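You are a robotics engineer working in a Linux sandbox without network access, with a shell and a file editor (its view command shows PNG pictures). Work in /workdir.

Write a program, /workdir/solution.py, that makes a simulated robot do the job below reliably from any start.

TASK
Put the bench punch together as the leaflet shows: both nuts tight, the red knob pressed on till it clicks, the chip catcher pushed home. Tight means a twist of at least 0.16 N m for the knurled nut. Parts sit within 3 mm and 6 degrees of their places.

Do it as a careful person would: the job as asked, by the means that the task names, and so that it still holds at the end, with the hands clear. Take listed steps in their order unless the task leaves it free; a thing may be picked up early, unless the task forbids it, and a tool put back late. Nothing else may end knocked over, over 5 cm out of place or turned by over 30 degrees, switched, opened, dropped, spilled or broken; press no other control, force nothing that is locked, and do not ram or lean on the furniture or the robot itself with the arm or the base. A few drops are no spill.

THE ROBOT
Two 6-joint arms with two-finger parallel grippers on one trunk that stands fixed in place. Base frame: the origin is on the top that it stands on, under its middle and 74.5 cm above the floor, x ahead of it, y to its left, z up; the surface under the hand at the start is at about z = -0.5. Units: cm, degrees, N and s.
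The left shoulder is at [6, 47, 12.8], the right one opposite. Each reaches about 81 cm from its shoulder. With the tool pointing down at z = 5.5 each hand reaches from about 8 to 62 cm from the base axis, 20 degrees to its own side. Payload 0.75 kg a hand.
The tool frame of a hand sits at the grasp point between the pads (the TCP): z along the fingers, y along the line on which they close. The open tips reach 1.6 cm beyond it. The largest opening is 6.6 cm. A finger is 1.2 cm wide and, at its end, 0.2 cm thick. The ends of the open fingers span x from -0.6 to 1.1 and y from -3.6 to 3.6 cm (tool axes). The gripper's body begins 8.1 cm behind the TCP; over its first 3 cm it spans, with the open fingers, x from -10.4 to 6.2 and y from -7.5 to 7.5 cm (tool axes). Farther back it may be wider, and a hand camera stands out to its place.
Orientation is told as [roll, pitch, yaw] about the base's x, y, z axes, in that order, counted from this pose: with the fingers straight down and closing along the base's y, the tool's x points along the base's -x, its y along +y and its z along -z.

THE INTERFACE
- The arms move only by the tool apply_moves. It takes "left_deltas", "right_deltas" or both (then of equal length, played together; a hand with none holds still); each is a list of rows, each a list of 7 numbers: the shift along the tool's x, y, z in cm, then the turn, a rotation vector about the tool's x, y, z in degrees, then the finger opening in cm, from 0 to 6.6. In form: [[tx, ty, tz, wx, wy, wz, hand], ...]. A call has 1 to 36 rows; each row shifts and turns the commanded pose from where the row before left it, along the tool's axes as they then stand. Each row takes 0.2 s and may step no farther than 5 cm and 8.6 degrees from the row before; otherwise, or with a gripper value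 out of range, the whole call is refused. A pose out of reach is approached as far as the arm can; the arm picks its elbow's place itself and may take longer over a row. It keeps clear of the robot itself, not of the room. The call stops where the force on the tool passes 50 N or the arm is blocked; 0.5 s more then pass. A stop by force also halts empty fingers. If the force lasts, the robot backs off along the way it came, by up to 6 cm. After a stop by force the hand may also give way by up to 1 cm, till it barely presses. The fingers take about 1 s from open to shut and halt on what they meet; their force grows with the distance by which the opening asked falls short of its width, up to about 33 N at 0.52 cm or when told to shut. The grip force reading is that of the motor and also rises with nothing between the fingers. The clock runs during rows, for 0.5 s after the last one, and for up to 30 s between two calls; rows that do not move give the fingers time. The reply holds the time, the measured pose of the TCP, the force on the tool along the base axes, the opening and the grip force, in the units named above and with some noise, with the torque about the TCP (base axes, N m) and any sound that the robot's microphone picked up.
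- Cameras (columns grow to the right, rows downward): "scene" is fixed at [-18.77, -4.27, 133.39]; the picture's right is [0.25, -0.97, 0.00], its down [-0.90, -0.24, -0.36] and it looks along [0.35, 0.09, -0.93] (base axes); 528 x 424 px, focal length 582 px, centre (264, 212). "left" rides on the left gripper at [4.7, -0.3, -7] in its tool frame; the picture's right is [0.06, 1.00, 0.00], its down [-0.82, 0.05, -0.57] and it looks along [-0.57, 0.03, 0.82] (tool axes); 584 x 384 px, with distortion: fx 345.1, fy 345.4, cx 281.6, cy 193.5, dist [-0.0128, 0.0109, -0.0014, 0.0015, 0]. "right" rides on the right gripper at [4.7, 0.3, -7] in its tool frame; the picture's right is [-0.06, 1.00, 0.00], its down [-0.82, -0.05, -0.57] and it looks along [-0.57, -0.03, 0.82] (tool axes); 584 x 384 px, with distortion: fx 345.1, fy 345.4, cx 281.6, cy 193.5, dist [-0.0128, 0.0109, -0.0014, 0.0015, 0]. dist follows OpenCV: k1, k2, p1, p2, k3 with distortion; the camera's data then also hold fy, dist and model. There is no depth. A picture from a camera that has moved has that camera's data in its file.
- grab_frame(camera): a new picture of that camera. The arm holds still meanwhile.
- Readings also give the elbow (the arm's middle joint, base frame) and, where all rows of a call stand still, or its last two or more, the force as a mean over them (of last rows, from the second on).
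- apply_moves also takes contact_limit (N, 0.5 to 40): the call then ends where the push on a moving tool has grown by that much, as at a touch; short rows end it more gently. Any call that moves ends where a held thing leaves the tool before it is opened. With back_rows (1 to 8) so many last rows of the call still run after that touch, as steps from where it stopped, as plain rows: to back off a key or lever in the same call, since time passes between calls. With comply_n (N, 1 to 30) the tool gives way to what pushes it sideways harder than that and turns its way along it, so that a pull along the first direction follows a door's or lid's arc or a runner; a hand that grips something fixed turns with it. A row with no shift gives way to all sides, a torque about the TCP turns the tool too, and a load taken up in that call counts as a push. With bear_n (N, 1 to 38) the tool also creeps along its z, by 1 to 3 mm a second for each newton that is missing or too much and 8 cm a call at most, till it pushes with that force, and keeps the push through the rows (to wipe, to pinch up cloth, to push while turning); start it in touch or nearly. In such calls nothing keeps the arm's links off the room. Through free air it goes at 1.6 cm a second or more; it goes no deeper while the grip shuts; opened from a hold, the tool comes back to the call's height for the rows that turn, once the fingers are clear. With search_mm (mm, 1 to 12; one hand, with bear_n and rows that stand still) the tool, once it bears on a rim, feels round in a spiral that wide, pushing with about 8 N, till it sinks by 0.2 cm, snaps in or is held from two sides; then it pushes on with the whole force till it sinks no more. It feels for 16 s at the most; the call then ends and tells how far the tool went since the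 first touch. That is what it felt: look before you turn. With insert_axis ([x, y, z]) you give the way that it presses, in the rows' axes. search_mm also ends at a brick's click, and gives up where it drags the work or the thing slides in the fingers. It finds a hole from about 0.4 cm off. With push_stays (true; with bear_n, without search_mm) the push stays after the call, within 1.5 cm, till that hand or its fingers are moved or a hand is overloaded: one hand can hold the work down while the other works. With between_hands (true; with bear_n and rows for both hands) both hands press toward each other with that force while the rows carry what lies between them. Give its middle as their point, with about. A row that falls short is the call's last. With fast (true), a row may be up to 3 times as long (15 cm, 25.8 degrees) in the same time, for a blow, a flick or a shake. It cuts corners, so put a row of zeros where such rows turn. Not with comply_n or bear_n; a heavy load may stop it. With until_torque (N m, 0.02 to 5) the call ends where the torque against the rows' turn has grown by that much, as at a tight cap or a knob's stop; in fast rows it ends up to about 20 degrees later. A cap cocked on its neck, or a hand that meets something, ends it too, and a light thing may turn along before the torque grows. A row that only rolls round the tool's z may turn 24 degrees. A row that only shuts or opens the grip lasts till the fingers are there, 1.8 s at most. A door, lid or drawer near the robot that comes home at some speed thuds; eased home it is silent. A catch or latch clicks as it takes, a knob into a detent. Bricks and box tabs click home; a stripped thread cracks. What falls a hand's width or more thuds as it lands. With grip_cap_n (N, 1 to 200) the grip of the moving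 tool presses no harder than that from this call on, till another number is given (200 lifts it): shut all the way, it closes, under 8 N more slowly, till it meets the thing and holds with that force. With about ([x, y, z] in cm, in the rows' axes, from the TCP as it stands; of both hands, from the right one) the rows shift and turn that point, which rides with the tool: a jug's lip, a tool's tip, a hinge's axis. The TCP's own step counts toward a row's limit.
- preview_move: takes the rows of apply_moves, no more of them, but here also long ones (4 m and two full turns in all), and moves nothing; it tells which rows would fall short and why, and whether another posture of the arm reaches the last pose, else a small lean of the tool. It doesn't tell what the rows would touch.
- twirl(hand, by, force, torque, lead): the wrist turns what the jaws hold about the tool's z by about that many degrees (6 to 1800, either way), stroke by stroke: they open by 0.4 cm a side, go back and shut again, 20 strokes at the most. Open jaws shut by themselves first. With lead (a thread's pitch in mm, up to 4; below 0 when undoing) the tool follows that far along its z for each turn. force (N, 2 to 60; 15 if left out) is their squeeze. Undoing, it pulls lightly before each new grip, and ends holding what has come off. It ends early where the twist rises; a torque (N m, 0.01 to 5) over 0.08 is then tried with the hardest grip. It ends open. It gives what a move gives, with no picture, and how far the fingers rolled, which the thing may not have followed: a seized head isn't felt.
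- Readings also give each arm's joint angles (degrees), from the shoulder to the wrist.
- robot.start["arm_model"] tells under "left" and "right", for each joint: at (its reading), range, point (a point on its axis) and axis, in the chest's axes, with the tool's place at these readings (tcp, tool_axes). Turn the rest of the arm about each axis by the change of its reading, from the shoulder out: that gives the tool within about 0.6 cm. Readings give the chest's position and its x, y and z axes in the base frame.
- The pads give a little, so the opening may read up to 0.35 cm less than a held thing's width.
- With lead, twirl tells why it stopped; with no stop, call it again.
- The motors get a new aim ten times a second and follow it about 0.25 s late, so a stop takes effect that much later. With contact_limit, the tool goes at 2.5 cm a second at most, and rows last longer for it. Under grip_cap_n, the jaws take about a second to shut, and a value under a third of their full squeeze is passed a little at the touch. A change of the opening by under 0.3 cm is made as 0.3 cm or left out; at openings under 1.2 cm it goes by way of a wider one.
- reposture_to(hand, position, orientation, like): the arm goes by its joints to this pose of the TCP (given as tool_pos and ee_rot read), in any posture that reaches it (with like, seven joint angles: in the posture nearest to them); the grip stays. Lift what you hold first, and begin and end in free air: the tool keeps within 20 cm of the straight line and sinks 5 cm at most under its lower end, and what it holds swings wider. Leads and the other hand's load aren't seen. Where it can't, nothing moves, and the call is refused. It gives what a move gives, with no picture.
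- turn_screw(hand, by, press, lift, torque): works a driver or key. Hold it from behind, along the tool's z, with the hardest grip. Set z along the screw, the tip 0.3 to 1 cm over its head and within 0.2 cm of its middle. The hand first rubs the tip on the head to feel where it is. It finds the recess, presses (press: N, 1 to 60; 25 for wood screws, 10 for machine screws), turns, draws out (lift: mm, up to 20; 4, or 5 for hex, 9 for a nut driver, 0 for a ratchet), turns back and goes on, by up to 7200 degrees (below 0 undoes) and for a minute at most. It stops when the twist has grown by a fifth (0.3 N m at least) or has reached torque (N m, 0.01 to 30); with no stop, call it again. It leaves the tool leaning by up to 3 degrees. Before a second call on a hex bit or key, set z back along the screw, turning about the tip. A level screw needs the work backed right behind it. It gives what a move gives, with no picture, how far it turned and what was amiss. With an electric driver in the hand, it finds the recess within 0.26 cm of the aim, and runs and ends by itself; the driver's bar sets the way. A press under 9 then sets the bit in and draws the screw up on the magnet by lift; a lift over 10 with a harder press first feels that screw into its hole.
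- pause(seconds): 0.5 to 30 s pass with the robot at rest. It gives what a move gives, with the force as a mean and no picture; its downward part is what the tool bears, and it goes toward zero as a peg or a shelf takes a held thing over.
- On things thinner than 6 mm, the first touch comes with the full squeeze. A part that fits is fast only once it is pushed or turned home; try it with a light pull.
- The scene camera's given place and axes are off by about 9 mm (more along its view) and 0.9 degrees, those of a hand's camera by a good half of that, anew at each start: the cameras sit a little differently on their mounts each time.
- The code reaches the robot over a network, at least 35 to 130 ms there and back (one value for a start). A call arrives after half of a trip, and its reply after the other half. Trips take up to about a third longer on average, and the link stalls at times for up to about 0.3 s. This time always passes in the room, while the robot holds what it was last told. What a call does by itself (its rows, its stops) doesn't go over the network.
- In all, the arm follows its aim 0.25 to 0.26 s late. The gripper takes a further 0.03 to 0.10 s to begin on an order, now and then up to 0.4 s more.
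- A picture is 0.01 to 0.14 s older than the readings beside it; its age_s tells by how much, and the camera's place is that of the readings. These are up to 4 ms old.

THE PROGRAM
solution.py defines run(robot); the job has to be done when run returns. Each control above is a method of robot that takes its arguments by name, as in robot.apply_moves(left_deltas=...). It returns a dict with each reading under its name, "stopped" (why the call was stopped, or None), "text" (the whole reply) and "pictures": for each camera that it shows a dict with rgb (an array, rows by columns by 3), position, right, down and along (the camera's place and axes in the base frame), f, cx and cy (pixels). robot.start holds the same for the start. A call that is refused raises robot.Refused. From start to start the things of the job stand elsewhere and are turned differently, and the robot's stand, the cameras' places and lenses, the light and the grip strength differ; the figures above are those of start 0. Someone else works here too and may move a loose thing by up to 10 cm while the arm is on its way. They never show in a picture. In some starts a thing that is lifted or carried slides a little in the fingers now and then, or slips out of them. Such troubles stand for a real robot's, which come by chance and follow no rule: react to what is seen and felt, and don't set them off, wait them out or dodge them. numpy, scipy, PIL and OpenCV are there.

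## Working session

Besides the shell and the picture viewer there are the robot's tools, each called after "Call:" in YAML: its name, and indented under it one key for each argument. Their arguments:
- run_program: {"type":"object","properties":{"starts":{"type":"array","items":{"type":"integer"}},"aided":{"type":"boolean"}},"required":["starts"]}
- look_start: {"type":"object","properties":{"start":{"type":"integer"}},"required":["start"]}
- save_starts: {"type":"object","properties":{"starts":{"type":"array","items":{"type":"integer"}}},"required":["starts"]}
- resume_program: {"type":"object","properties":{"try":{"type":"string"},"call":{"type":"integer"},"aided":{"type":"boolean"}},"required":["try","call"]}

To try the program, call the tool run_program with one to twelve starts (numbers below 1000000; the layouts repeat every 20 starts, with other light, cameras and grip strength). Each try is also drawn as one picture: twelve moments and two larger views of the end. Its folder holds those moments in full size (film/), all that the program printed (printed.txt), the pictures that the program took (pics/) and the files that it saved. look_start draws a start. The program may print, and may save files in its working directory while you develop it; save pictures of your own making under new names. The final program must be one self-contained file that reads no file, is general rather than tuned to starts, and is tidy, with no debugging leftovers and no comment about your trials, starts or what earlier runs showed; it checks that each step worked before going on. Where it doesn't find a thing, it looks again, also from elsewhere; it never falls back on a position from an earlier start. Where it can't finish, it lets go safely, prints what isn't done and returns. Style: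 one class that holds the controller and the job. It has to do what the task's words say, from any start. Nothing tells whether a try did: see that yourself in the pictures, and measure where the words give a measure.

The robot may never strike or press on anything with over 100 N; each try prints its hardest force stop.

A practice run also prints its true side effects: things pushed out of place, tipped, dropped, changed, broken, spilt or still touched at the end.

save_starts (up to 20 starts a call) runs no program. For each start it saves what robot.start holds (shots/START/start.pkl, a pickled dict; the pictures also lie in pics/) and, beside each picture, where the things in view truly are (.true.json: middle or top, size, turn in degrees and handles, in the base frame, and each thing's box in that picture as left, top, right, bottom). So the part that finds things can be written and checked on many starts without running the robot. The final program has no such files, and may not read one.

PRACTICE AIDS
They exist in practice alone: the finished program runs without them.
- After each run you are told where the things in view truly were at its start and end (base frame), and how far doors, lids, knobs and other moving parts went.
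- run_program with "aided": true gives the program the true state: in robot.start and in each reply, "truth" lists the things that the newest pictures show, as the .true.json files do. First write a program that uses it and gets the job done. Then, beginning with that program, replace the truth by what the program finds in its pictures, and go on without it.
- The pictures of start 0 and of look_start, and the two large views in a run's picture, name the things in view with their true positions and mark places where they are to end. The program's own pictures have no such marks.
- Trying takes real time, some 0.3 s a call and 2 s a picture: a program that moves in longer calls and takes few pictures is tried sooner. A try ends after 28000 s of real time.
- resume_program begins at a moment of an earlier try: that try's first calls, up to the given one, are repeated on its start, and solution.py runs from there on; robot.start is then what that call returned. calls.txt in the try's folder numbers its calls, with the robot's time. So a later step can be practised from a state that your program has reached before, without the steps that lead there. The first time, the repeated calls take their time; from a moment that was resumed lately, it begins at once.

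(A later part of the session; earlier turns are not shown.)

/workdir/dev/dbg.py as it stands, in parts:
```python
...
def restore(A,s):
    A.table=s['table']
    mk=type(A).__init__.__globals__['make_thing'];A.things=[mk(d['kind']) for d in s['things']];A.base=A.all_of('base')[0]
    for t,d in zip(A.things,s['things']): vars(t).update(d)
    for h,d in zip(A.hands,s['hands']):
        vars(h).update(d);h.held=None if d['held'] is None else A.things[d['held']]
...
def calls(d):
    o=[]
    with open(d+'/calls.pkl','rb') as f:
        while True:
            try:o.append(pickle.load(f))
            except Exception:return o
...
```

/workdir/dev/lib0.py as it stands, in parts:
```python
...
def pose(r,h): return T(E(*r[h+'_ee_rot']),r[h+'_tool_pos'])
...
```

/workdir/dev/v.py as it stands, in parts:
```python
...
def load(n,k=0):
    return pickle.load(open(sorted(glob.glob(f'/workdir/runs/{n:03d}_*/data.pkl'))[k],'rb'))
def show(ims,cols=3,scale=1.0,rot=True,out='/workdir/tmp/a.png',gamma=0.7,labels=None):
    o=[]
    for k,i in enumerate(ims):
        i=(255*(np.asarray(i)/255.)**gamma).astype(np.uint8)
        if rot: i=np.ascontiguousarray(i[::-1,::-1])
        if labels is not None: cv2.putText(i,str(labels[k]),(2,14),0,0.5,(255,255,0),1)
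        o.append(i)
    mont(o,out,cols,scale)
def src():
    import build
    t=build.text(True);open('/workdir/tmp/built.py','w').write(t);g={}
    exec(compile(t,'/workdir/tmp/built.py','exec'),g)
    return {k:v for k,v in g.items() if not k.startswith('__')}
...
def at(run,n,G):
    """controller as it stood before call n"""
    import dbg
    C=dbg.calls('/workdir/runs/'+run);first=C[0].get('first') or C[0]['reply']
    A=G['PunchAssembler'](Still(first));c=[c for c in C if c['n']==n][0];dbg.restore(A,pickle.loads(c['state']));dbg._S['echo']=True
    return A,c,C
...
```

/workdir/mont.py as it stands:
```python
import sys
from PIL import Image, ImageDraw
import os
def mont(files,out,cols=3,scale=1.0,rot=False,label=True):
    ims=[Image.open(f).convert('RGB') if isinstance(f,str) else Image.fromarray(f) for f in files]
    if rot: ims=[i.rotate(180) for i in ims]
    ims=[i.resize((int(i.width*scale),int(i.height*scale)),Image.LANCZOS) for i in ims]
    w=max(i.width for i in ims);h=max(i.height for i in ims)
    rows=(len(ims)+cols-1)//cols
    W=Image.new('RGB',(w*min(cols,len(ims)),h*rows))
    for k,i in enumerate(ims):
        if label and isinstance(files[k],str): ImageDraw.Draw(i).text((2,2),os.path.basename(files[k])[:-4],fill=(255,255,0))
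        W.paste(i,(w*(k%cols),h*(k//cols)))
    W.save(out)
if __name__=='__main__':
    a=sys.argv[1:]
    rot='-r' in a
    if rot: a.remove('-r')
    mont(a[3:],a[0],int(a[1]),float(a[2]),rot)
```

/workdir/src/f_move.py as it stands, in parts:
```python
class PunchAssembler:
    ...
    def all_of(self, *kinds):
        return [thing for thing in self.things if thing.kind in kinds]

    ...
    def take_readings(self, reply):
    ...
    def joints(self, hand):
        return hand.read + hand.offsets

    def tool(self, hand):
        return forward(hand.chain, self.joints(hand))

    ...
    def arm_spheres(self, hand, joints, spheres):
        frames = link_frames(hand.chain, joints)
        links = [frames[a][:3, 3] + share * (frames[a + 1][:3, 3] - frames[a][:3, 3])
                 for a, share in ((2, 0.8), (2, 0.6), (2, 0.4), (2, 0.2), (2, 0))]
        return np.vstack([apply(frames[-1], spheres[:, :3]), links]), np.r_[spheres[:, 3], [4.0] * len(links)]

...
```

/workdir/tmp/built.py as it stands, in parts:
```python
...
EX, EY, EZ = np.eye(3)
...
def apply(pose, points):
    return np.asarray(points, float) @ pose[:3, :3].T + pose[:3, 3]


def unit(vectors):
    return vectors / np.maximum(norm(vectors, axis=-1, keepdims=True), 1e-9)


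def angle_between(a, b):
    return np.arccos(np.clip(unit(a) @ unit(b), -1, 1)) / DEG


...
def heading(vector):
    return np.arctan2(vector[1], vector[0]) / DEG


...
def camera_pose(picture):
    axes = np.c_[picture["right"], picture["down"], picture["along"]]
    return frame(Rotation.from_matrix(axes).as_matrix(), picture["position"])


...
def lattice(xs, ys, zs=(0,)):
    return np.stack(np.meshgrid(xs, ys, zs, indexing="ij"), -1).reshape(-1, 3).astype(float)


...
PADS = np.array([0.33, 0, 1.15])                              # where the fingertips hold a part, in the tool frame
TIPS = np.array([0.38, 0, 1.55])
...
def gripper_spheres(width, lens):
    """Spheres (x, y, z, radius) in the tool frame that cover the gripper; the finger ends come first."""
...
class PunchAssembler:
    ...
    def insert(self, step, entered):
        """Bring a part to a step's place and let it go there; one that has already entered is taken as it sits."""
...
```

```bash
cd /workdir && awk '$1>=612 && $1<=850' runs/045_start68/log.txt | grep -v "every row is in reach" | cut -c1-190 | awk '/preview_move/{n++; if(n>6)next} {print}' | head -80; grep -c preview runs/045_start82/log.txt
```

```text
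 612  1299  109   bear [0.00 0.00 0.00] [5.10 7.60 8.00] [-0.00 -0.00 -0.01]
 613  1299  109   in hand nut 0.82 62.24 True [0.02 0.01 0.10 0.27 0.50 -0.01]
 613  1299  109   stroke [0.07 0.10 0.27] TRUE [-10.22 0.08 11.50]t0 y-26 [10.22 -0.08 11.70]t0 y17 base [-0.02 -0.06 0.03]
 615  1305  109   back [1.82 -0.43 -1.10] 0.41
 619  1312  109     sneak 3 [0.01 -0.10 -0.02] [-0.02 0.22 0.44 -0.09 0.15 0.08]
 619  1312  109   back [0.02 -0.12 -0.04] -0.09
 620  1314  109   gripped nut 2.34 2.64
 621  1316  109   bear [-0.00 -0.00 -5.00] [-4.70 -8.60 4.90] [0.01 0.00 -0.01]
 624  1331  109   bear [0.00 0.00 0.00] [-5.60 -10.70 -2.00] [0.12 0.07 0.01]
 625  1331  109 TROUBLE 9 the nut has slipped
 629  1338  112   base 0.88 522.90 False [-0.08 -1.85 -0.05 -0.29 -0.43 6.37]
 633  1348  112 inspect nut 2 nut 0.00 -0.00 tilt 50.00 [31.50 1.98 0.07] [0.66 -0.28 -10.16]
 643  1362  113 spot 1.23 [19.50 14.50] ('nut', 2, 0.64)
 689  1443  118 spot 2.36 [56.25 -28.00] ('nut', 4, 0.62)
 689  1443  118 spot 2.25 [56.50 -19.75] ('nut', 4, 0.58)
 689  1443  118 spot 1.75 [54.50 -22.25] ('nut', 5, 0.62)
 689  1443  118 spot 1.41 [60.75 -27.75] ('nut', 1, 0.42)
 689  1443  120 spot 2.42 [25.25 29.75] ('nut', 5, 0.5)
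 689  1443  120 spot 2.31 [55.50 -28.50] ('nut', 4, 0.64)
 689  1443  120 spot 2.21 [55.75 -20.50] ('nut', 3, 0.56)
 689  1443  121 spot 2.11 [51.25 -30.00] ('nut', 4, 0.5)
 689  1443  121 spot 1.97 [52.25 -24.50] ('nut', 2, 0.52)
 689  1443  121 spot 1.87 [22.00 29.75] ('nut', 12, 0.59)
 689  1443  122 spot 1.66 [18.75 30.00] ('nut', -2, 0.35)
 689  1443  123 spot 2.23 [53.50 -29.25] ('nut', 4, 0.51)
 689  1443  124 spot 2.11 [54.25 -22.25] ('nut', 5, 0.63)
 689  1443  124 spot 1.60 [19.75 31.25] ('nut', -2, 0.35)
 689  1443  124 spot 1.50 [54.00 -25.50] ('nut', 3, 0.52)
 689  1443  124 spot 1.41 [59.75 -28.00] ('knob', 1, 0.45)
 689  1443  125 spot 1.26 [56.75 -29.25] ('nut', 2, 0.51)
 696  1470  126 inspect nut 3 nut 0.44 2.19 tilt 48.37 [22.10 30.11 2.61] [-2.14 -1.47 -0.79]
 706  1483  127 spot 1.75 [27.50 30.50] ('nut', 12, 0.55)
 706  1483  128 spot 1.50 [24.25 35.75] ('nut', 2, 0.43)
 706  1483  128 spot 1.25 [41.50 29.25] ('nut', 5, 0.54)
 706  1483  128 spot 1.25 [39.75 16.00] ('knob', 10, 0.8)
 712  1500  130 inspect nut 3 nut 0.39 -0.54 tilt 127.57 [25.11 32.03 2.21] [-0.62 1.06 0.84]
 722  1514  131 spot 1.23 [19.50 35.75] ('nut', 2, 0.48)
 726  1524  132 inspect knob 2 nut 0.47 1.75 tilt 48.95 [42.52 12.02 0.89] [-0.47 -1.36 -2.45]
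 726  1524  132 spot 4.44 [24.75 1.75] None
 726  1524  132 spot 4.21 [23.00 4.50] ('nut', 5, 0.68)
 726  1524  132 spot 4.10 [21.25 7.25] ('nut', -5, 0.16)
 726  1524  133 spot 3.06 [25.50 30.00] ('nut', 7, 0.52)
 726  1524  134 spot 1.70 [14.75 29.50] ('nut', -1, 0.37)
 726  1524  134 spot 1.53 [22.25 30.25] ('nut', -7, 0.28)
 726  1524  135 spot 1.44 [19.25 35.50] ('nut', 4, 0.67)
 726  1524  135 spot 2.59 [23.75 2.75] ('knob', 9, 0.74)
 726  1524  136 spot 2.23 [24.00 30.25] ('nut', 8, 0.53)
 726  1524  136 spot 2.11 [20.75 8.50] ('nut', 0, 0.0)
 726  1524  137 spot 1.96 [22.50 5.75] ('knob', 3, 0.48)
 726  1524  137 spot 1.35 [24.00 35.75] ('nut', 3, 0.48)
 726  1524  138 spot 1.29 [27.25 30.50] ('nut', 5, 0.49)
 773  1597  141 spot 2.79 [55.75 -27.75] ('nut', 4, 0.6)
 773  1597  142 spot 2.42 [52.75 -29.00] ('nut', 0, 0.4)
 773  1597  142 spot 1.79 [55.75 -20.75] ('nut', 2, 0.45)
 773  1597  143 spot 1.22 [34.50 -25.50] ('nut', 2, 0.43)
 773  1597  144 spot 2.76 [54.75 -28.25] ('nut', 4, 0.58)
 773  1597  145 spot 2.61 [25.25 30.00] ('nut', 4, 0.47)
 773  1597  145 spot 2.43 [51.75 -29.50] ('nut', 1, 0.42)
 773  1597  145 spot 2.06 [20.00 31.00] ('nut', -2, 0.37)
 773  1597  146 spot 1.79 [55.75 -20.75] ('nut', 2, 0.45)
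 773  1597  146 spot 1.59 [52.25 -24.50] ('nut', -3, 0.3)
 773  1597  146 spot 1.53 [48.75 -30.75] ('nut', -8, 0.3)
 773  1597  148 spot 2.50 [23.25 30.50] ('nut', 6, 0.49)
 773  1597  148 spot 1.90 [53.00 -29.00] ('nut', -1, 0.37)
 773  1597  149 spot 1.77 [50.00 -30.25] ('nut', -7, 0.31)
 773  1597  149 spot 1.73 [54.00 -22.50] ('nut', -1, 0.38)
 773  1597  150 spot 1.52 [18.75 35.50] ('nut', 3, 0.57)
 773  1597  150 spot 1.52 [56.25 -28.50] ('nut', 2, 0.48)
 773  1597  150 spot 1.44 [26.50 29.50] ('nut', 4, 0.47)
 773  1597  152 spot 2.04 [22.00 31.00] ('nut', 4, 0.47)
 773  1597  152 spot 1.87 [53.50 -27.75] ('nut', 4, 0.57)
 773  1597  153 spot 1.40 [22.50 34.50] ('nut', 3, 0.46)
 773  1597  153 spot 1.38 [16.00 -5.50] ('knob', 6, 0.6)
 773  1597  154 spot 1.34 [18.75 31.50] ('nut', 3, 0.46)
 817  1680  156   >> apply_moves stopped in row 6 (right hand): the force on the tool passed its limit at 63 N (the readings are from after the stop); the commanded pose is now the measured 
 817  1682  156 TROUBLE 9 the right arm was stopped on its way
 818  1682  156   >> apply_moves None stops so far: 1, the hardest at 63 N
 819  1689  159   base 0.81 729.53 True [0.05 -0.03 0.01 -0.63 -0.03 -0.18]
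 820  1689  159   >> apply_moves None stops so far: 1, the hardest at 63 N
 822  1694  159   >> apply_moves None stops so far: 1, the hardest at 63 N
348
```

```bash
cd /workdir && awk '$1>=820 && $1<=905' runs/045_start68/log.txt | grep -v "every row is in reach\|stops so far" | cut -c1-170 | head -40; cat > tmp/t.py <<'EOF'
import sys,json,glob;sys.path.insert(0,'/workdir/dev')
import v,numpy as np,dbg,pickle
G=v.src();globals().update(G)
C=dbg.calls('runs/045_start68')
for c in C:
    if 608<=c['n']<=629 or 814<=c['n']<=819:
        r=c['reply']
        if c['name']!='apply_moves': print(c['n'],c['name'],[(t['name'][:12],np.round(t['centre'],1).tolist(),round(t['yaw']),round(t['tilt'])) for t in r.get('truth') or [] if t['name'] in('knurled nut','bench punch base')]);continue
        s='left' if 'left_deltas' in c['kw'] else 'right'
        print(c['n'],s,len(c['kw'][s+'_deltas']),r['time'],r[s+'_tool_pos'],r[s+'_joint angles'],r[s+'_width'],r[s+'_wrist_force'],r[s+'_moment'])
EOF
python3 tmp/t.py
```

```text
 823  1698  160   base 0.81 714.95 True [-0.07 0.05 -0.03 -0.46 -0.06 0.14]
 823  1698  160   trace 18:0.2 18:0.2 18:0.2 18:0.2 18:0.2
 823  1698  160 confirm nut 0.93 17.99 0.17 [0.02 -0.06 0.15 -0.10 0.21 0.00] TRUE [-10.19 -0.00 11.50]t0 y-20 [10.12 -0.07 11.60]t0 y86 base [-0.05 -0.03 0.03]
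 826  1713  161   before grip 0.94 120.35 [0.06 0.02 -0.01 -0.01 -0.01 -0.00]
 830  1720  161     sneak 3 [0.11 0.03 -0.28] [0.08 0.26 0.09 0.10 0.19 -0.00]
 831  1722  161   gripped nut 2.40 2.64
 832  1722  161   in hand nut 0.90 66.63 True [-0.03 -0.03 -0.09 -0.11 -0.41 0.02]
 832  1722  161   base 0.72 232.80 False [0.04 0.12 -0.02 -0.21 0.35 -0.34]
 833  1724  161   bear [-0.00 -0.00 -5.00] [-3.70 4.60 2.80] [-0.00 -0.00 -0.01]
 835  1732  161   bear [0.00 0.00 0.00] [0.20 0.80 -5.50] [-0.04 0.07 -0.03]
 836  1732  161   in hand nut 0.82 60.32 True [-0.17 -0.10 0.06 -0.09 -0.74 0.04]
 836  1732  161   stroke [-0.04 0.12 0.13] TRUE [-10.19 -0.06 11.50]t0 y-20 [10.19 0.06 11.50]t0 y-62 base [0.00 -0.15 0.03]
 838  1737  162   back [-0.09 0.05 -0.02] 0.06
 839  1739  162   gripped nut 2.46 2.64
 840  1741  162   bear [-0.00 -0.00 -5.00] [0.20 -1.80 7.80] [0.03 -0.05 -0.01]
 842  1748  162   bear [-0.00 -0.00 -8.00] [3.40 -5.50 14.30] [0.01 -0.00 -0.02]
 843  1749  162   twist 0.16 -26.06 -26.91
 844  1750  162   twist 0.27 -25.26 -26.47
 845  1751  162   twist 0.31 -24.46 -25.68
 846  1752  162   twist 0.33 -23.66 -24.87
 847  1753  162   twist 0.31 -22.86 -24.15
 848  1754  162   twist 0.35 -22.06 -23.35
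 849  1754  162   twist 0.33 -21.26 -22.65
 850  1755  162   twist 0.36 -20.46 -21.86
 851  1756  162   twist 0.31 -19.66 -21.12
 852  1758  162   bear [0.00 0.00 0.00] [-0.20 0.70 -1.10] [-0.01 -0.01 0.01]
 853  1758  162   in hand nut 0.87 66.80 True [-0.06 -0.04 -0.01 -0.20 0.30 0.03]
 853  1758  162   stroke [-0.07 0.06 0.14] TRUE [-10.19 -0.06 11.50]t0 y-20 [10.19 0.06 11.50]t0 y167 base [0.00 -0.15 0.03]
 855  1762  162   back [-0.29 0.22 -0.15] 0.07
 859  1768  162     sneak 3 [0.01 -0.01 -0.05] [0.01 0.10 -0.07 0.01 -0.03 -0.06]
 859  1768  162   back [0.01 -0.01 -0.03] -0.04
 860  1770  162   gripped nut 2.50 2.64
 861  1772  162   bear [-0.00 -0.00 -5.00] [-2.50 4.30 5.80] [0.00 0.01 -0.02]
 863  1775  162   bear [-0.00 -0.00 -8.00] [-0.80 0.40 9.50] [0.01 -0.00 -0.02]
 864  1776  162   twist -0.04 -154.32 -155.59
 865  1777  162   twist 0.13 -153.52 -154.88
 866  1778  162   twist 0.14 -152.72 -154.29
 867  1778  162   twist 0.21 -151.92 -153.61
 868  1779  162   twist 0.27 -151.12 -152.72
 869  1780  162   twist 0.24 -150.32 -152.24
608 right 2 1283.7 [30.98, 2.03, 12.09] [62.8, 44.7, 0.0, 41.2, 0.5, 94.7, -168.0] 2.4 [1.0, 1.5, 0.9] [-0.1, 0.03, -0.1]
609 right 6 1285.6 [30.99, 2.03, 12.08] [62.8, 44.7, 0.0, 41.2, 0.6, 94.7, -168.0] 2.4 [-0.6, 0.6, 13.0] [0.04, -0.11, 0.02]
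610 right 36 1296.6 [30.91, 2.04, 11.79] [62.8, 45.0, 0.0, 41.2, 0.7, 94.8, 150.5] 2.4 [-2.4, -6.9, 8.5] [0.23, -0.09, 0.09]
611 right 1 1297.5 [30.93, 2.04, 11.78] [62.8, 45.0, 0.0, 41.2, 0.7, 94.8, 159.4] 2.4 [5.3, 10.0, 14.8] [-0.06, 0.11, 0.12]
612 right 6 1299.3 [30.93, 2.04, 11.77] [62.8, 45.2, 0.0, 40.9, 0.7, 95.0, 159.6] 2.4 [5.1, 7.6, 8.0] [0.04, -0.02, 0.03]
613 grab_frame [('bench punch ', [22.7, -4.0, 5.3], 37, 0), ('knurled nut', [14.5, -10.1, 10.8], -26, 0), ('knurled nut', [30.9, 2.1, 11.0], 17, 0)]
614 right 2 1301.6 [30.92, 2.05, 11.77] [62.8, 45.2, 0.0, 40.9, 0.7, 95.0, 159.6] 4.19 [0.4, 0.9, 0.2] [-0.07, -0.05, -0.01]
615 right 15 1305.2 [32.59, 1.51, 11.5] [61.3, 45.3, 0.0, 41.2, 0.0, 93.8, -166.6] 4.19 [7.0, 6.4, -0.4] [-0.13, -0.08, -0.41]
616 right 4 1306.7 [31.08, 1.57, 11.83] [62.6, 45.0, 0.0, 41.2, 0.3, 95.8, -165.9] 4.19 [3.6, 7.9, 0.3] [0.08, -0.07, 0.06]
617 right 6 1308.5 [31.1, 1.69, 12.2] [62.6, 44.9, 0.0, 40.6, 0.4, 95.9, -165.6] 4.19 [1.3, 0.4, -3.0] [0.05, 0.02, 0.03]
618 right 6 1310.4 [30.94, 1.73, 12.23] [62.7, 43.9, 0.0, 42.4, 0.6, 94.4, -165.0] 4.19 [6.8, 13.7, 1.3] [-0.04, 0.1, 0.08]
619 right 6 1312.2 [30.91, 1.82, 12.23] [62.7, 43.9, 0.0, 42.4, 0.6, 94.3, -164.9] 4.19 [7.4, 14.9, 2.5] [-0.04, 0.09, 0.09]
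620 right 2 1313.7 [30.95, 1.81, 12.23] [62.7, 43.9, 0.0, 42.4, 0.5, 94.3, -164.9] 2.34 [6.2, 11.2, 0.2] [-0.11, 0.05, -0.1]
621 right 6 1315.5 [30.96, 1.81, 12.22] [62.7, 43.9, 0.0, 42.5, 0.4, 94.2, -165.0] 2.34 [-4.7, -8.6, 4.9] [0.1, -0.2, -0.03]
622 right 36 1328.5 [30.97, 2.51, 12.07] [63.1, 44.5, 0.0, 41.7, 0.4, 93.1, 150.4] 1.92 [3.4, 6.6, 3.7] [-0.07, 0.08, 0.17]
623 right 1 1329.4 [31.16, 2.47, 12.1] [62.9, 44.5, 0.0, 41.7, 0.4, 93.0, 159.1] 1.92 [3.4, 6.4, 2.5] [0.06, -0.18, 0.16]
624 right 6 1331.2 [31.28, 2.54, 12.11] [62.8, 44.8, 0.0, 41.0, 0.5, 93.2, 158.8] 1.82 [-5.6, -10.7, -2.0] [0.14, -0.12, -0.01]
625 grab_frame [('bench punch ', [23.7, -5.5, 5.3], 43, 0), ('knurled nut', [16.3, -12.5, 10.8], -20, 0), ('knurled nut', [31.1, 1.4, 10.9], 86, 0)]
626 right 2 1333.8 [31.27, 2.52, 12.11] [62.8, 44.8, 0.0, 41.0, 0.5, 93.3, 158.8] 3.71 [-2.3, -4.0, -0.9] [0.07, -0.12, -0.01]
627 right 8 1336.0 [31.15, 2.21, 14.93] [62.8, 45.7, 0.0, 33.9, 0.3, 100.1, 158.8] 3.71 [-6.9, -14.3, -4.5] [0.11, -0.04, 0.04]
628 right 6 1337.9 [23.26, 6.27, 15.99] [71.9, 43.3, 0.0, 36.5, 0.5, 95.7, 164.4] 6.59 [5.7, 18.0, 4.5] [-0.08, -0.01, 0.1]
629 grab_frame [('bench punch ', [23.7, -5.5, 5.3], 43, 0), ('knurled nut', [16.3, -12.5, 10.8], -20, 0), ('knurled nut', [31.1, 1.4, 10.9], 86, 0)]
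814 grab_frame [('bench punch ', [23.7, -5.5, 5.3], 43, 0), ('knurled nut', [16.3, -12.5, 10.8], -20, 0), ('knurled nut', [31.1, 1.4, 10.9], 86, 0)]
815 right 9 1679.8 [51.17, -47.07, 16.17] [8.7, 18.3, 0.0, 80.3, -20.3, 82.1, -146.0] 6.59 [-8.8, -1.8, -3.1] [0.0, -0.13, -0.03]
816 grab_frame [('bench punch ', [23.7, -5.5, 5.3], 43, 0), ('knurled nut', [16.3, -12.5, 10.8], -20, 0), ('knurled nut', [31.1, 1.4, 10.9], 86, 0)]
817 right 7 1681.7 [54.42, -41.76, 16.19] [9.0, 27.1, 0.0, 64.4, -6.9, 89.5, -156.2] 6.59 [0.5, 0.9, 5.1] [0.16, -0.84, 0.03]
818 right 33 1689.4 [32.13, -6.72, 16.71] [55.9, 11.5, 0.0, 89.0, 3.2, 60.0, -151.8] 6.59 [4.0, 7.2, 1.8] [-0.08, 0.09, -0.03]
819 grab_frame [('bench punch ', [23.7, -5.5, 5.3], 43, 0), ('knurled nut', [16.3, -12.5, 10.8], -20, 0), ('knurled nut', [31.1, 1.4, 10.9], 86, 0)]
```

View /workdir/runs/045_start68/film.png

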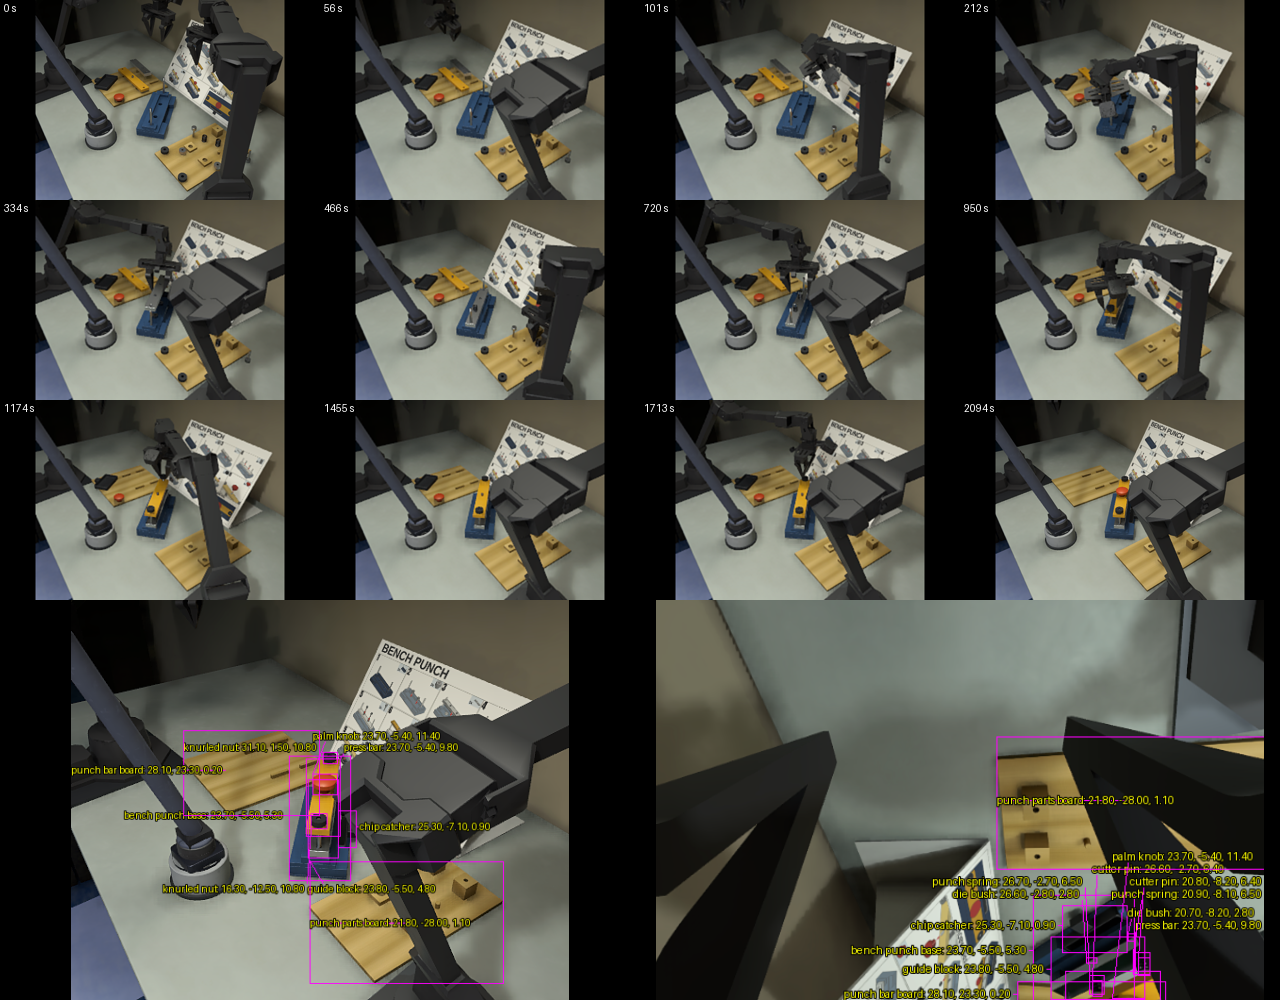

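```bash
cd /workdir && python3 - <<'EOF'
import sys;sys.path.insert(0,'dev')
import v,cv2
ims=[cv2.imread(f'shots/{n}/pics/000_scene.png')[:,:,::-1] for n in range(20)]
v.show(ims,5,0.62,rot=False,labels=list(range(20)))
EOF
echo ok
```

```text
ok
```

View /workdir/tmp/a.png

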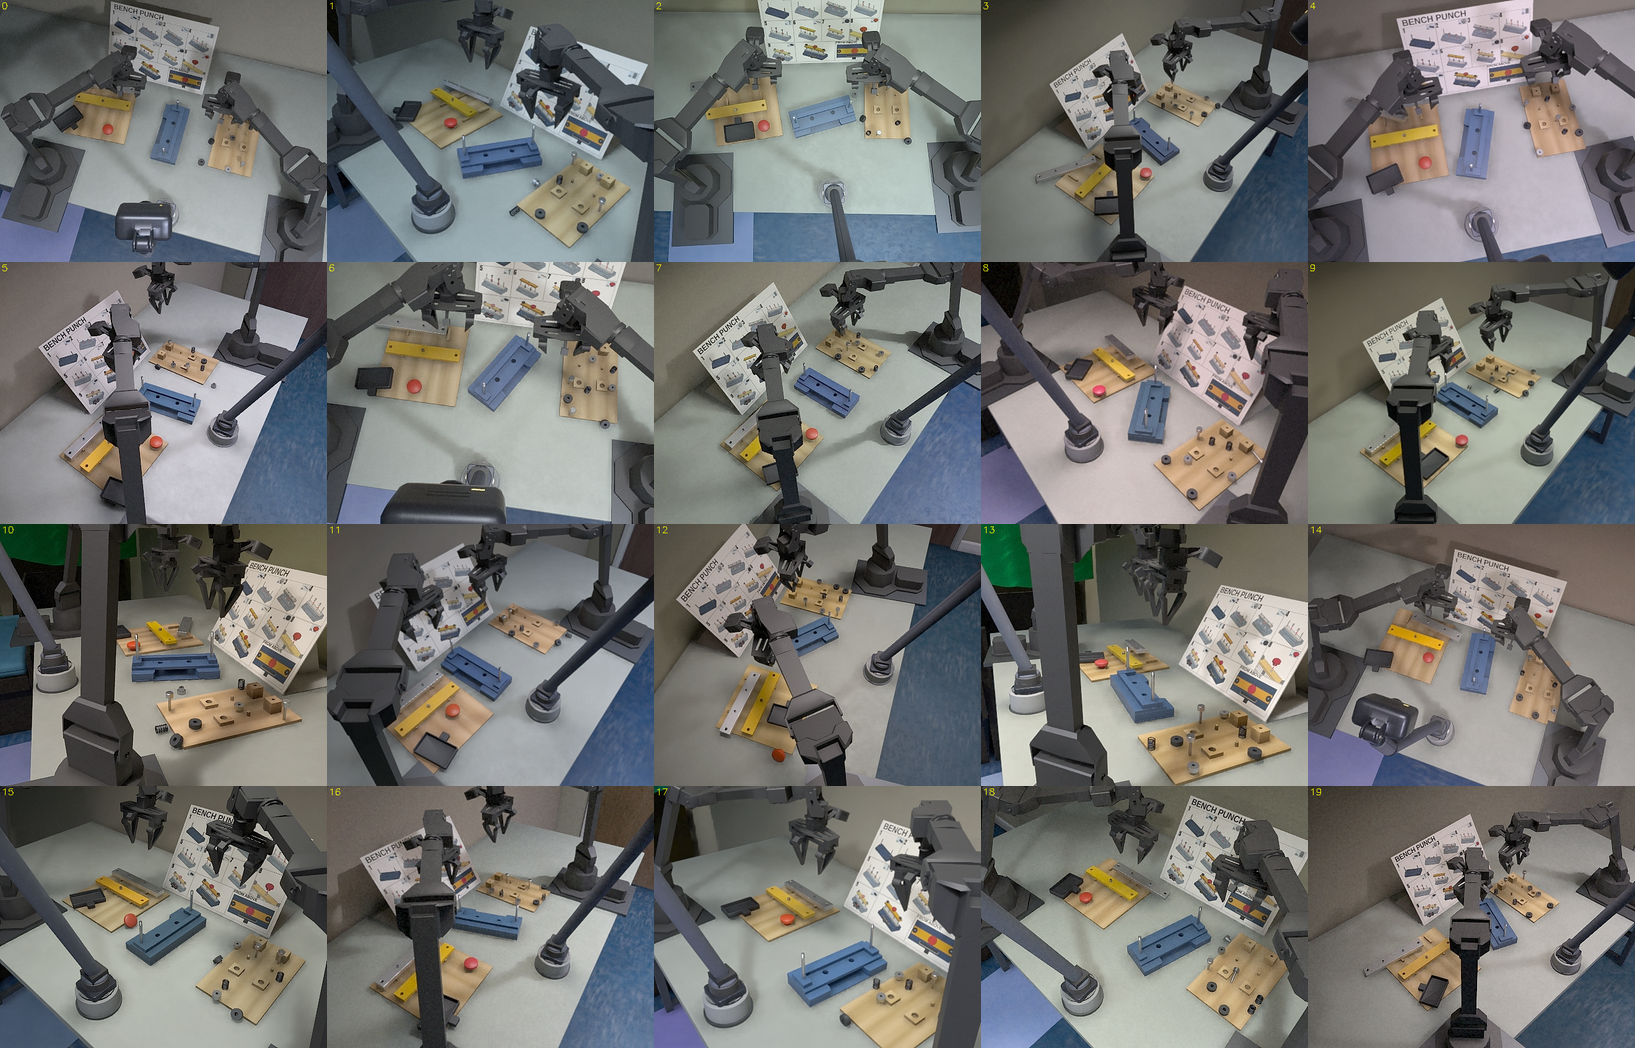

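```bash
cd /workdir && cat > tmp/t.py <<'EOF'
import sys,json,glob;sys.path.insert(0,'/workdir/dev')
import v,numpy as np,dbg,pickle,cv2
G=v.src();globals().update(G)
ims=[];lab=[]
for n in (0,2,3,5,7,8,9,12,14,15,16,19):
    im=cv2.imread(f'shots/{n}/pics/000_scene.png')[:,:,::-1];p=json.load(open(f'shots/{n}/pics/000_scene.json'))
    T=json.load(open(f'shots/{n}/pics/000_scene.true.json'));T=T if isinstance(T,list) else T['things']
    L=[t for t in T if 'leaflet' in t['name']][0]
    xs=np.arange(100,20,-.25);ys=np.arange(65,-65,-.25);P=lattice(xs,ys,[-.5]);q=apply(inv(camera_pose(p)),P)
    px=(q[:,:2]/q[:,2:]*p['f']+[p['cx'],p['cy']]).reshape(len(xs),len(ys),2).astype(np.float32)
    o=cv2.remap(np.ascontiguousarray(im),px,None,cv2.INTER_LINEAR)
    a=np.radians(L['yaw']+90);f=np.array([np.cos(a),np.sin(a)]);s=np.array([-f[1],f[0]]);c=np.array(L['centre'][:2])
    for d,col in((7.2,(255,0,0)),(17.2,(0,255,0))):
        for t in np.arange(-80,80,2):
            w=c+f*d+s*t;cv2.circle(o,(int((65-w[1])*4),int((100-w[0])*4)),1,col,-1)
    ims.append(o);lab.append('%d x%.0f yaw%.0f'%(n,c[0],L['yaw']))
v.show(ims,3,1,rot=False,labels=lab,gamma=.6)
A,c,C=v.at('045_start68',818,G);h=A.hands[1]
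cs,r=A.arm_spheres(h,A.joints(h),gripper_spheres(6.6,inv(h.mount)[:3,3]));Lf=A.all_of('leaflet')[0];top=apply(Lf.pose,[0,29.7,0]);f=unit(Lf.pose[:3,1]*[1,1,0])
i=np.argmax((cs-top)@f+r);print(top,f,cs[i],r[i],((cs-top)@f+r).max())
EOF
python3 tmp/t.py
```

```text
[54.899 -6.516 25.675] [ 0.994 -0.11   0.   ] [ 59.58  -42.071  24.855] 1.3 9.863734405687767
```

View /workdir/tmp/a.png

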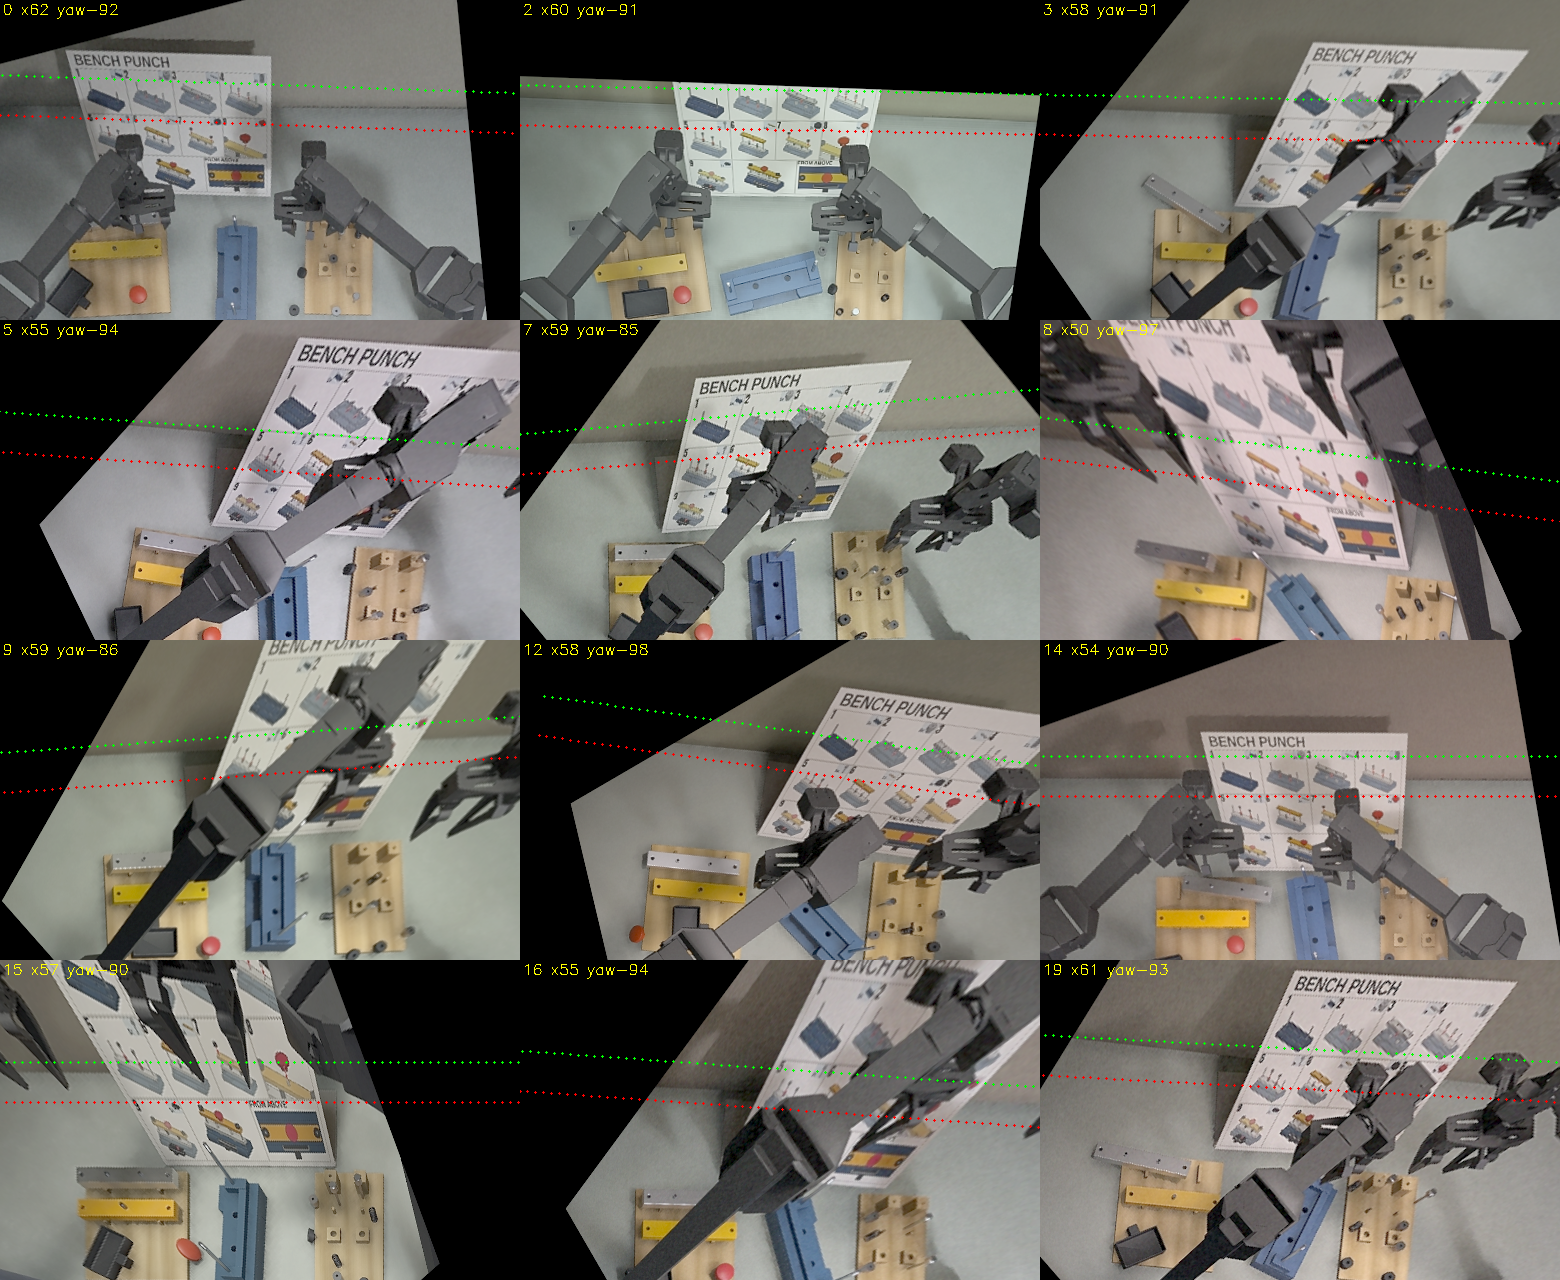

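```bash
cd /workdir && cat > tmp/t.py <<'EOF'
import sys,json,glob;sys.path.insert(0,'/workdir/dev')
import v,numpy as np,dbg,pickle,cv2
G=v.src();globals().update(G)
for d in sorted(glob.glob('runs/039_*')+glob.glob('runs/040_*')+glob.glob('runs/045_*')):
    run=d[5:];n=int(run.split('start')[1])%20
    T=json.load(open(f'shots/{n}/pics/000_scene.true.json'));T=T if isinstance(T,list) else T['things']
    L=[t for t in T if 'leaflet' in t['name']][0]
    A,c,C=v.at(run,70,G);Lf=A.all_of('leaflet')[0]
    first=[t for t in pickle.loads(C[20]['state'])['things'] if t['kind']=='leaflet'][0]
    if Lf.pose is None: print(run,'none');continue
    top=apply(Lf.pose,[0,29.7,0]);f=unit(Lf.pose[:3,1]*[1,1,0]);mid=apply(Lf.pose,[0,14.85,0]);out=[]
    for c in C[1:]:
        if c['name']!='apply_moves': continue
        A.take_readings(c['reply']);h=A.hands['right_deltas' in c['kw']]
        cs,r=A.arm_spheres(h,A.joints(h),gripper_spheres(6.6,inv(h.mount)[:3,3]));out.append((((cs-top)@f+r).max(),c['n']))
    out.sort(reverse=True)
    print(run,'merit %.0f/%.0f'%(first['merit'],Lf.merit),'first',None if first['pose'] is None else np.round(apply(first['pose'],[0,14.85,0])-L['centre'],1),'err',np.round(mid-L['centre'],1),'yaw %.1f'%(heading(f)-90-L['yaw']),' '.join('%.1f@%d'%o for o in out[:3]),sum(o[0]>0.4 for o in out))
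EOF
python3 tmp/t.py
```

```text
039_start52 merit 109/109 first [-1.5  1.   0.1] err [-1.5  1.   0.1] yaw 0.1 -6.0@62 -8.3@239 -10.1@52 0
039_start53 merit 69/86 first [-0.5  1.7  0.2] err [-1.8  0.5  0. ] yaw 0.6 -6.0@124 -6.0@30 -12.1@194 0
039_start54 merit 109/132 first [-1.9  0.4 -0. ] err [-2.  -0.2 -0.2] yaw -0.8 -4.0@63 -4.9@31 -6.2@743 0
039_start55 merit 81/90 first [-4.1 -1.2  0.1] err [-1.9  1.1  0.2] yaw 2.0 -6.1@30 -9.0@62 -10.7@50 0
039_start56 merit 97/104 first [-2.3  0.1  0.1] err [-2.2  0.3  0.2] yaw -0.3 -4.4@61 -5.4@130 -7.5@30 0
039_start57 merit 68/97 first [-1.7  1.3  0. ] err [-2.6 -0.  -0.1] yaw -0.7 -5.2@122 -5.6@61 -10.8@277 0
039_start58 merit 69/94 first [-3.2  0.3 -0.1] err [-2.3  1.   0. ] yaw 0.9 0.9@734 0.8@632 0.8@950 5
039_start59 merit 113/113 first [-2.1 -0.3  0.1] err [-2.1 -0.3  0.1] yaw 0.3 -6.6@196 -8.7@61 -10.1@274 0
040_start61 merit 87/91 first [-2.9 -0.9  0.1] err [-2.6 -0.4  0.1] yaw -0.6 -1.5@134 -3.1@137 -3.8@139 0
040_start62 merit 87/87 first [-1.9  0.9  0.1] err [-1.9  0.9  0.1] yaw 0.7 -10.1@61 -10.8@30 -14.3@154 0
040_start63 merit 109/111 first [-4.5 -1.7 -0.1] err [-2.4  0.2  0. ] yaw 0.2 -5.0@156 -6.3@159 -6.4@165 0
040_start69 merit 127/128 first [-3.3 -1.6  0.2] err [-2.2 -0.7  0.1] yaw 0.3 -2.8@226 -6.0@30 -11.5@564 0
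040_start71 merit 146/146 first [-2.6 -1.   0.1] err [-2.6 -1.   0.1] yaw -1.8 -1.5@31 -3.9@133 -7.7@131 0
040_start78 merit 65/87 first [-3.5  0.5  0.2] err [-2.3  1.1  0.1] yaw 1.1 -8.9@61 -10.7@97 -10.7@30 0
045_start68 merit 108/108 first [-1.8  0.9  0.1] err [-1.8  0.9  0.1] yaw 0.7 9.9@817 6.5@815 4.7@794 3
045_start70 merit 99/110 first [-2.3 -0.8 -0.1] err [-1.7  0.1  0.1] yaw 0.5 -0.3@176 -7.0@179 -7.2@181 0
045_start81 merit 83/85 first [-2.9 -0.7  0.1] err [-2.7 -0.4  0.1] yaw -0.5 -1.7@170 -2.7@173 -3.3@175 0
045_start82 merit 85/85 first [-1.8  0.6  0. ] err [-2.3  0.5  0.1] yaw 0.5 -9.5@61 -10.2@30 -14.0@160 0
045_start84 merit 91/91 first [-2.7  0.1  0.1] err [-2.7  0.1  0.1] yaw 0.5 1.6@124 -0.7@127 -0.9@129 1
045_start85 merit 93/93 first [-1.5  0.5  0.1] err [-1.5  0.5  0.1] yaw 0.2 -4.2@62 -8.0@31 -10.5@316 0
045_start89 merit 131/131 first [-3.4 -1.5  0.2] err [-3.4 -1.5  0.2] yaw -0.5 -1.8@166 -5.5@31 -8.0@19 0
045_start92 merit 115/115 first [-1.5  0.9  0.2] err [-1.5  0.9  0.2] yaw -0.0 -5.9@61 -8.0@157 -14.7@49 0
045_start95 merit 104/104 first [-4.1 -1.   0.3] err [-4.1 -1.   0.3] yaw -0.6 -2.7@165 -4.7@63 -5.1@31 0
045_start97 merit 64/85 first [-2.   1.2  0.2] err [-2.6 -0.1 -0. ] yaw -0.7 -4.9@124 -10.6@326 -10.9@328 0
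```

```bash
cd /workdir && cat > tmp/t.py <<'EOF'
import sys,json,glob;sys.path.insert(0,'/workdir/dev')
import v,numpy as np,dbg,pickle,cv2
G=v.src();globals().update(G)
R=[]
for d in sorted(glob.glob('runs/039_*')+glob.glob('runs/040_*')+glob.glob('runs/045_*')):
    run=d[5:];A,c,C=v.at(run,70,G)
    ns=[int(l.split()[0]) for l in open(d+'/log.txt') if ' stroke ' in l]
    for n in ns:
        c=C[n+2];s='right' if 'right_deltas' in c['kw'] else 'left'
        if c['name']!='apply_moves' or c['kw'][s+'_deltas'][0][5]>-10: continue
        dbg.restore(A,pickle.loads(C[n+1]['state']));h=A.hands[s=='right'];nut=A.tool(h)@h.grip
        A.take_readings(C[n+1]['reply']);a=A.tool(h);A.take_readings(c['reply']);b=A.tool(h)
        R.append((apply(a,TIPS)[2]-nut[2,3],b[2,3]-a[2,3],norm(b[:2,3]-a[:2,3]),angle_between(b[:3,2],-EZ),norm((apply(b,PADS*[.1,1,1])-nut[:3,3])[:2]),apply(b,TIPS)[2]-A.table-10.59,int(run[-2:]),n))
R=np.array(R);print(len(R));print(np.percentile(R[:,:6],[0,2,10,50,90,98,100],axis=0));print(R[np.argsort(R[:,5])[:8]])
EOF
python3 tmp/t.py; grep -n "def wind_back" -A14 src/i_job.py; grep -n "def take_stock" -A18 src/i_job.py
```

```text
370
[[-0.137 -0.545  0.     0.019  0.009  0.13 ]
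 [ 0.074 -0.322  0.012  0.059  0.019  0.255]
 [ 0.191 -0.15   0.029  0.128  0.046  0.48 ]
 [ 0.367 -0.002  0.077  0.398  0.113  0.881]
 [ 0.563  0.101  0.163  1.028  0.213  1.314]
 [ 0.717  0.306  0.241  2.02   0.375  1.564]
 [ 0.8    0.461  1.761  4.72   1.759  2.038]]
[[  0.016  -0.265   1.761   0.631   1.759   0.13   68.    613.   ]
 [  0.114  -0.28    0.178   0.383   0.163   0.137  85.    480.   ]
 [  0.02   -0.013   0.228   1.13    0.162   0.156  68.    853.   ]
 [ -0.137  -0.21    0.23    1.222   0.317   0.191  92.    425.   ]
 [  0.305  -0.376   0.125   0.798   0.194   0.199  54.    547.   ]
 [  0.25   -0.184   0.081   0.104   0.114   0.236  61.    911.   ]
 [ -0.07    0.067   0.124   0.941   0.293   0.241  69.    554.   ]
 [  0.131  -0.012   0.045   0.135   0.079   0.25   78.    652.   ]]
116:    def wind_back(self, hand, nut):
117-        """Open, turn the wrist back, and take the nut anew with the wrist's axis along the post."""
118-        self.release(hand, 1.6)
119-        self.roll(hand, -168, 23)
120-        for tolerance in (0.15, 0.2, 0.25):
121-            upright = swing(self.tool(hand)[:3, 2], -EZ) @ self.tool(hand)
122-            error = apply(upright, PADS * [0.1, 1, 1]) - apply(nut.pose, 0.9 * EZ)
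123-            log("  back", error, self.tool(hand)[:3, 2] @ self.reply[hand.name + "_moment"])  #dbg
124-            if norm(error * [1, 1, 0.5]) < tolerance:
125-                break
126-            self.sneak(hand, shift(-error) @ upright, 0.6 * EZ)
127-        self.clasp(hand, nut)
128-
129-    def draw_near(self):
130-        """Shift and turn the base a little, by its fence, if no arm reaches over a post with its fingers straight down."""
349:    def take_stock(self, step):
350-        """After a mishap, make sure of the base, of a part that may have slid or fallen into place, and of bare springs."""
351-        self.track_base(self.survey(self.nearer_hand(self.base.pose[:3, 3]), [self.base.pose[:2, 3]]), 12)
352-        place, part = self.base.pose @ step.seat, self.caught_part(step)
353-        spot = self.last_seen.get(step.kind, place[:3, 3] * (self.missing(step.kind) > 0))
354-        if not part and norm((spot - place[:3, 3])[:2]) < 3 + norm(step.entry[:2]):
355-            part = make_thing(step.kind, merit=2 * SURE) if step.kind in ROUND else self.all_of(step.kind)[0]
356-            self.forget(part)
357-            self.things.append(part)
358-            part.pose = place @ shift(step.entry)
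359-        if part and self.confirm(part, step) and step.kind not in ("nut", "knob"):
360-            self.tick_off(step, part)
361-        for spring in self.fitted():
362-            if spring.kind == "spring" and spring.step + len(PAIR) in [due.number for due in self.open_steps()]:
363-                self.confirm(spring, STEPS[spring.step])
364-
365-    def open_steps(self):
366-        return [step for step in STEPS if all(thing.step != step.number for thing in self.things)]
367-
```

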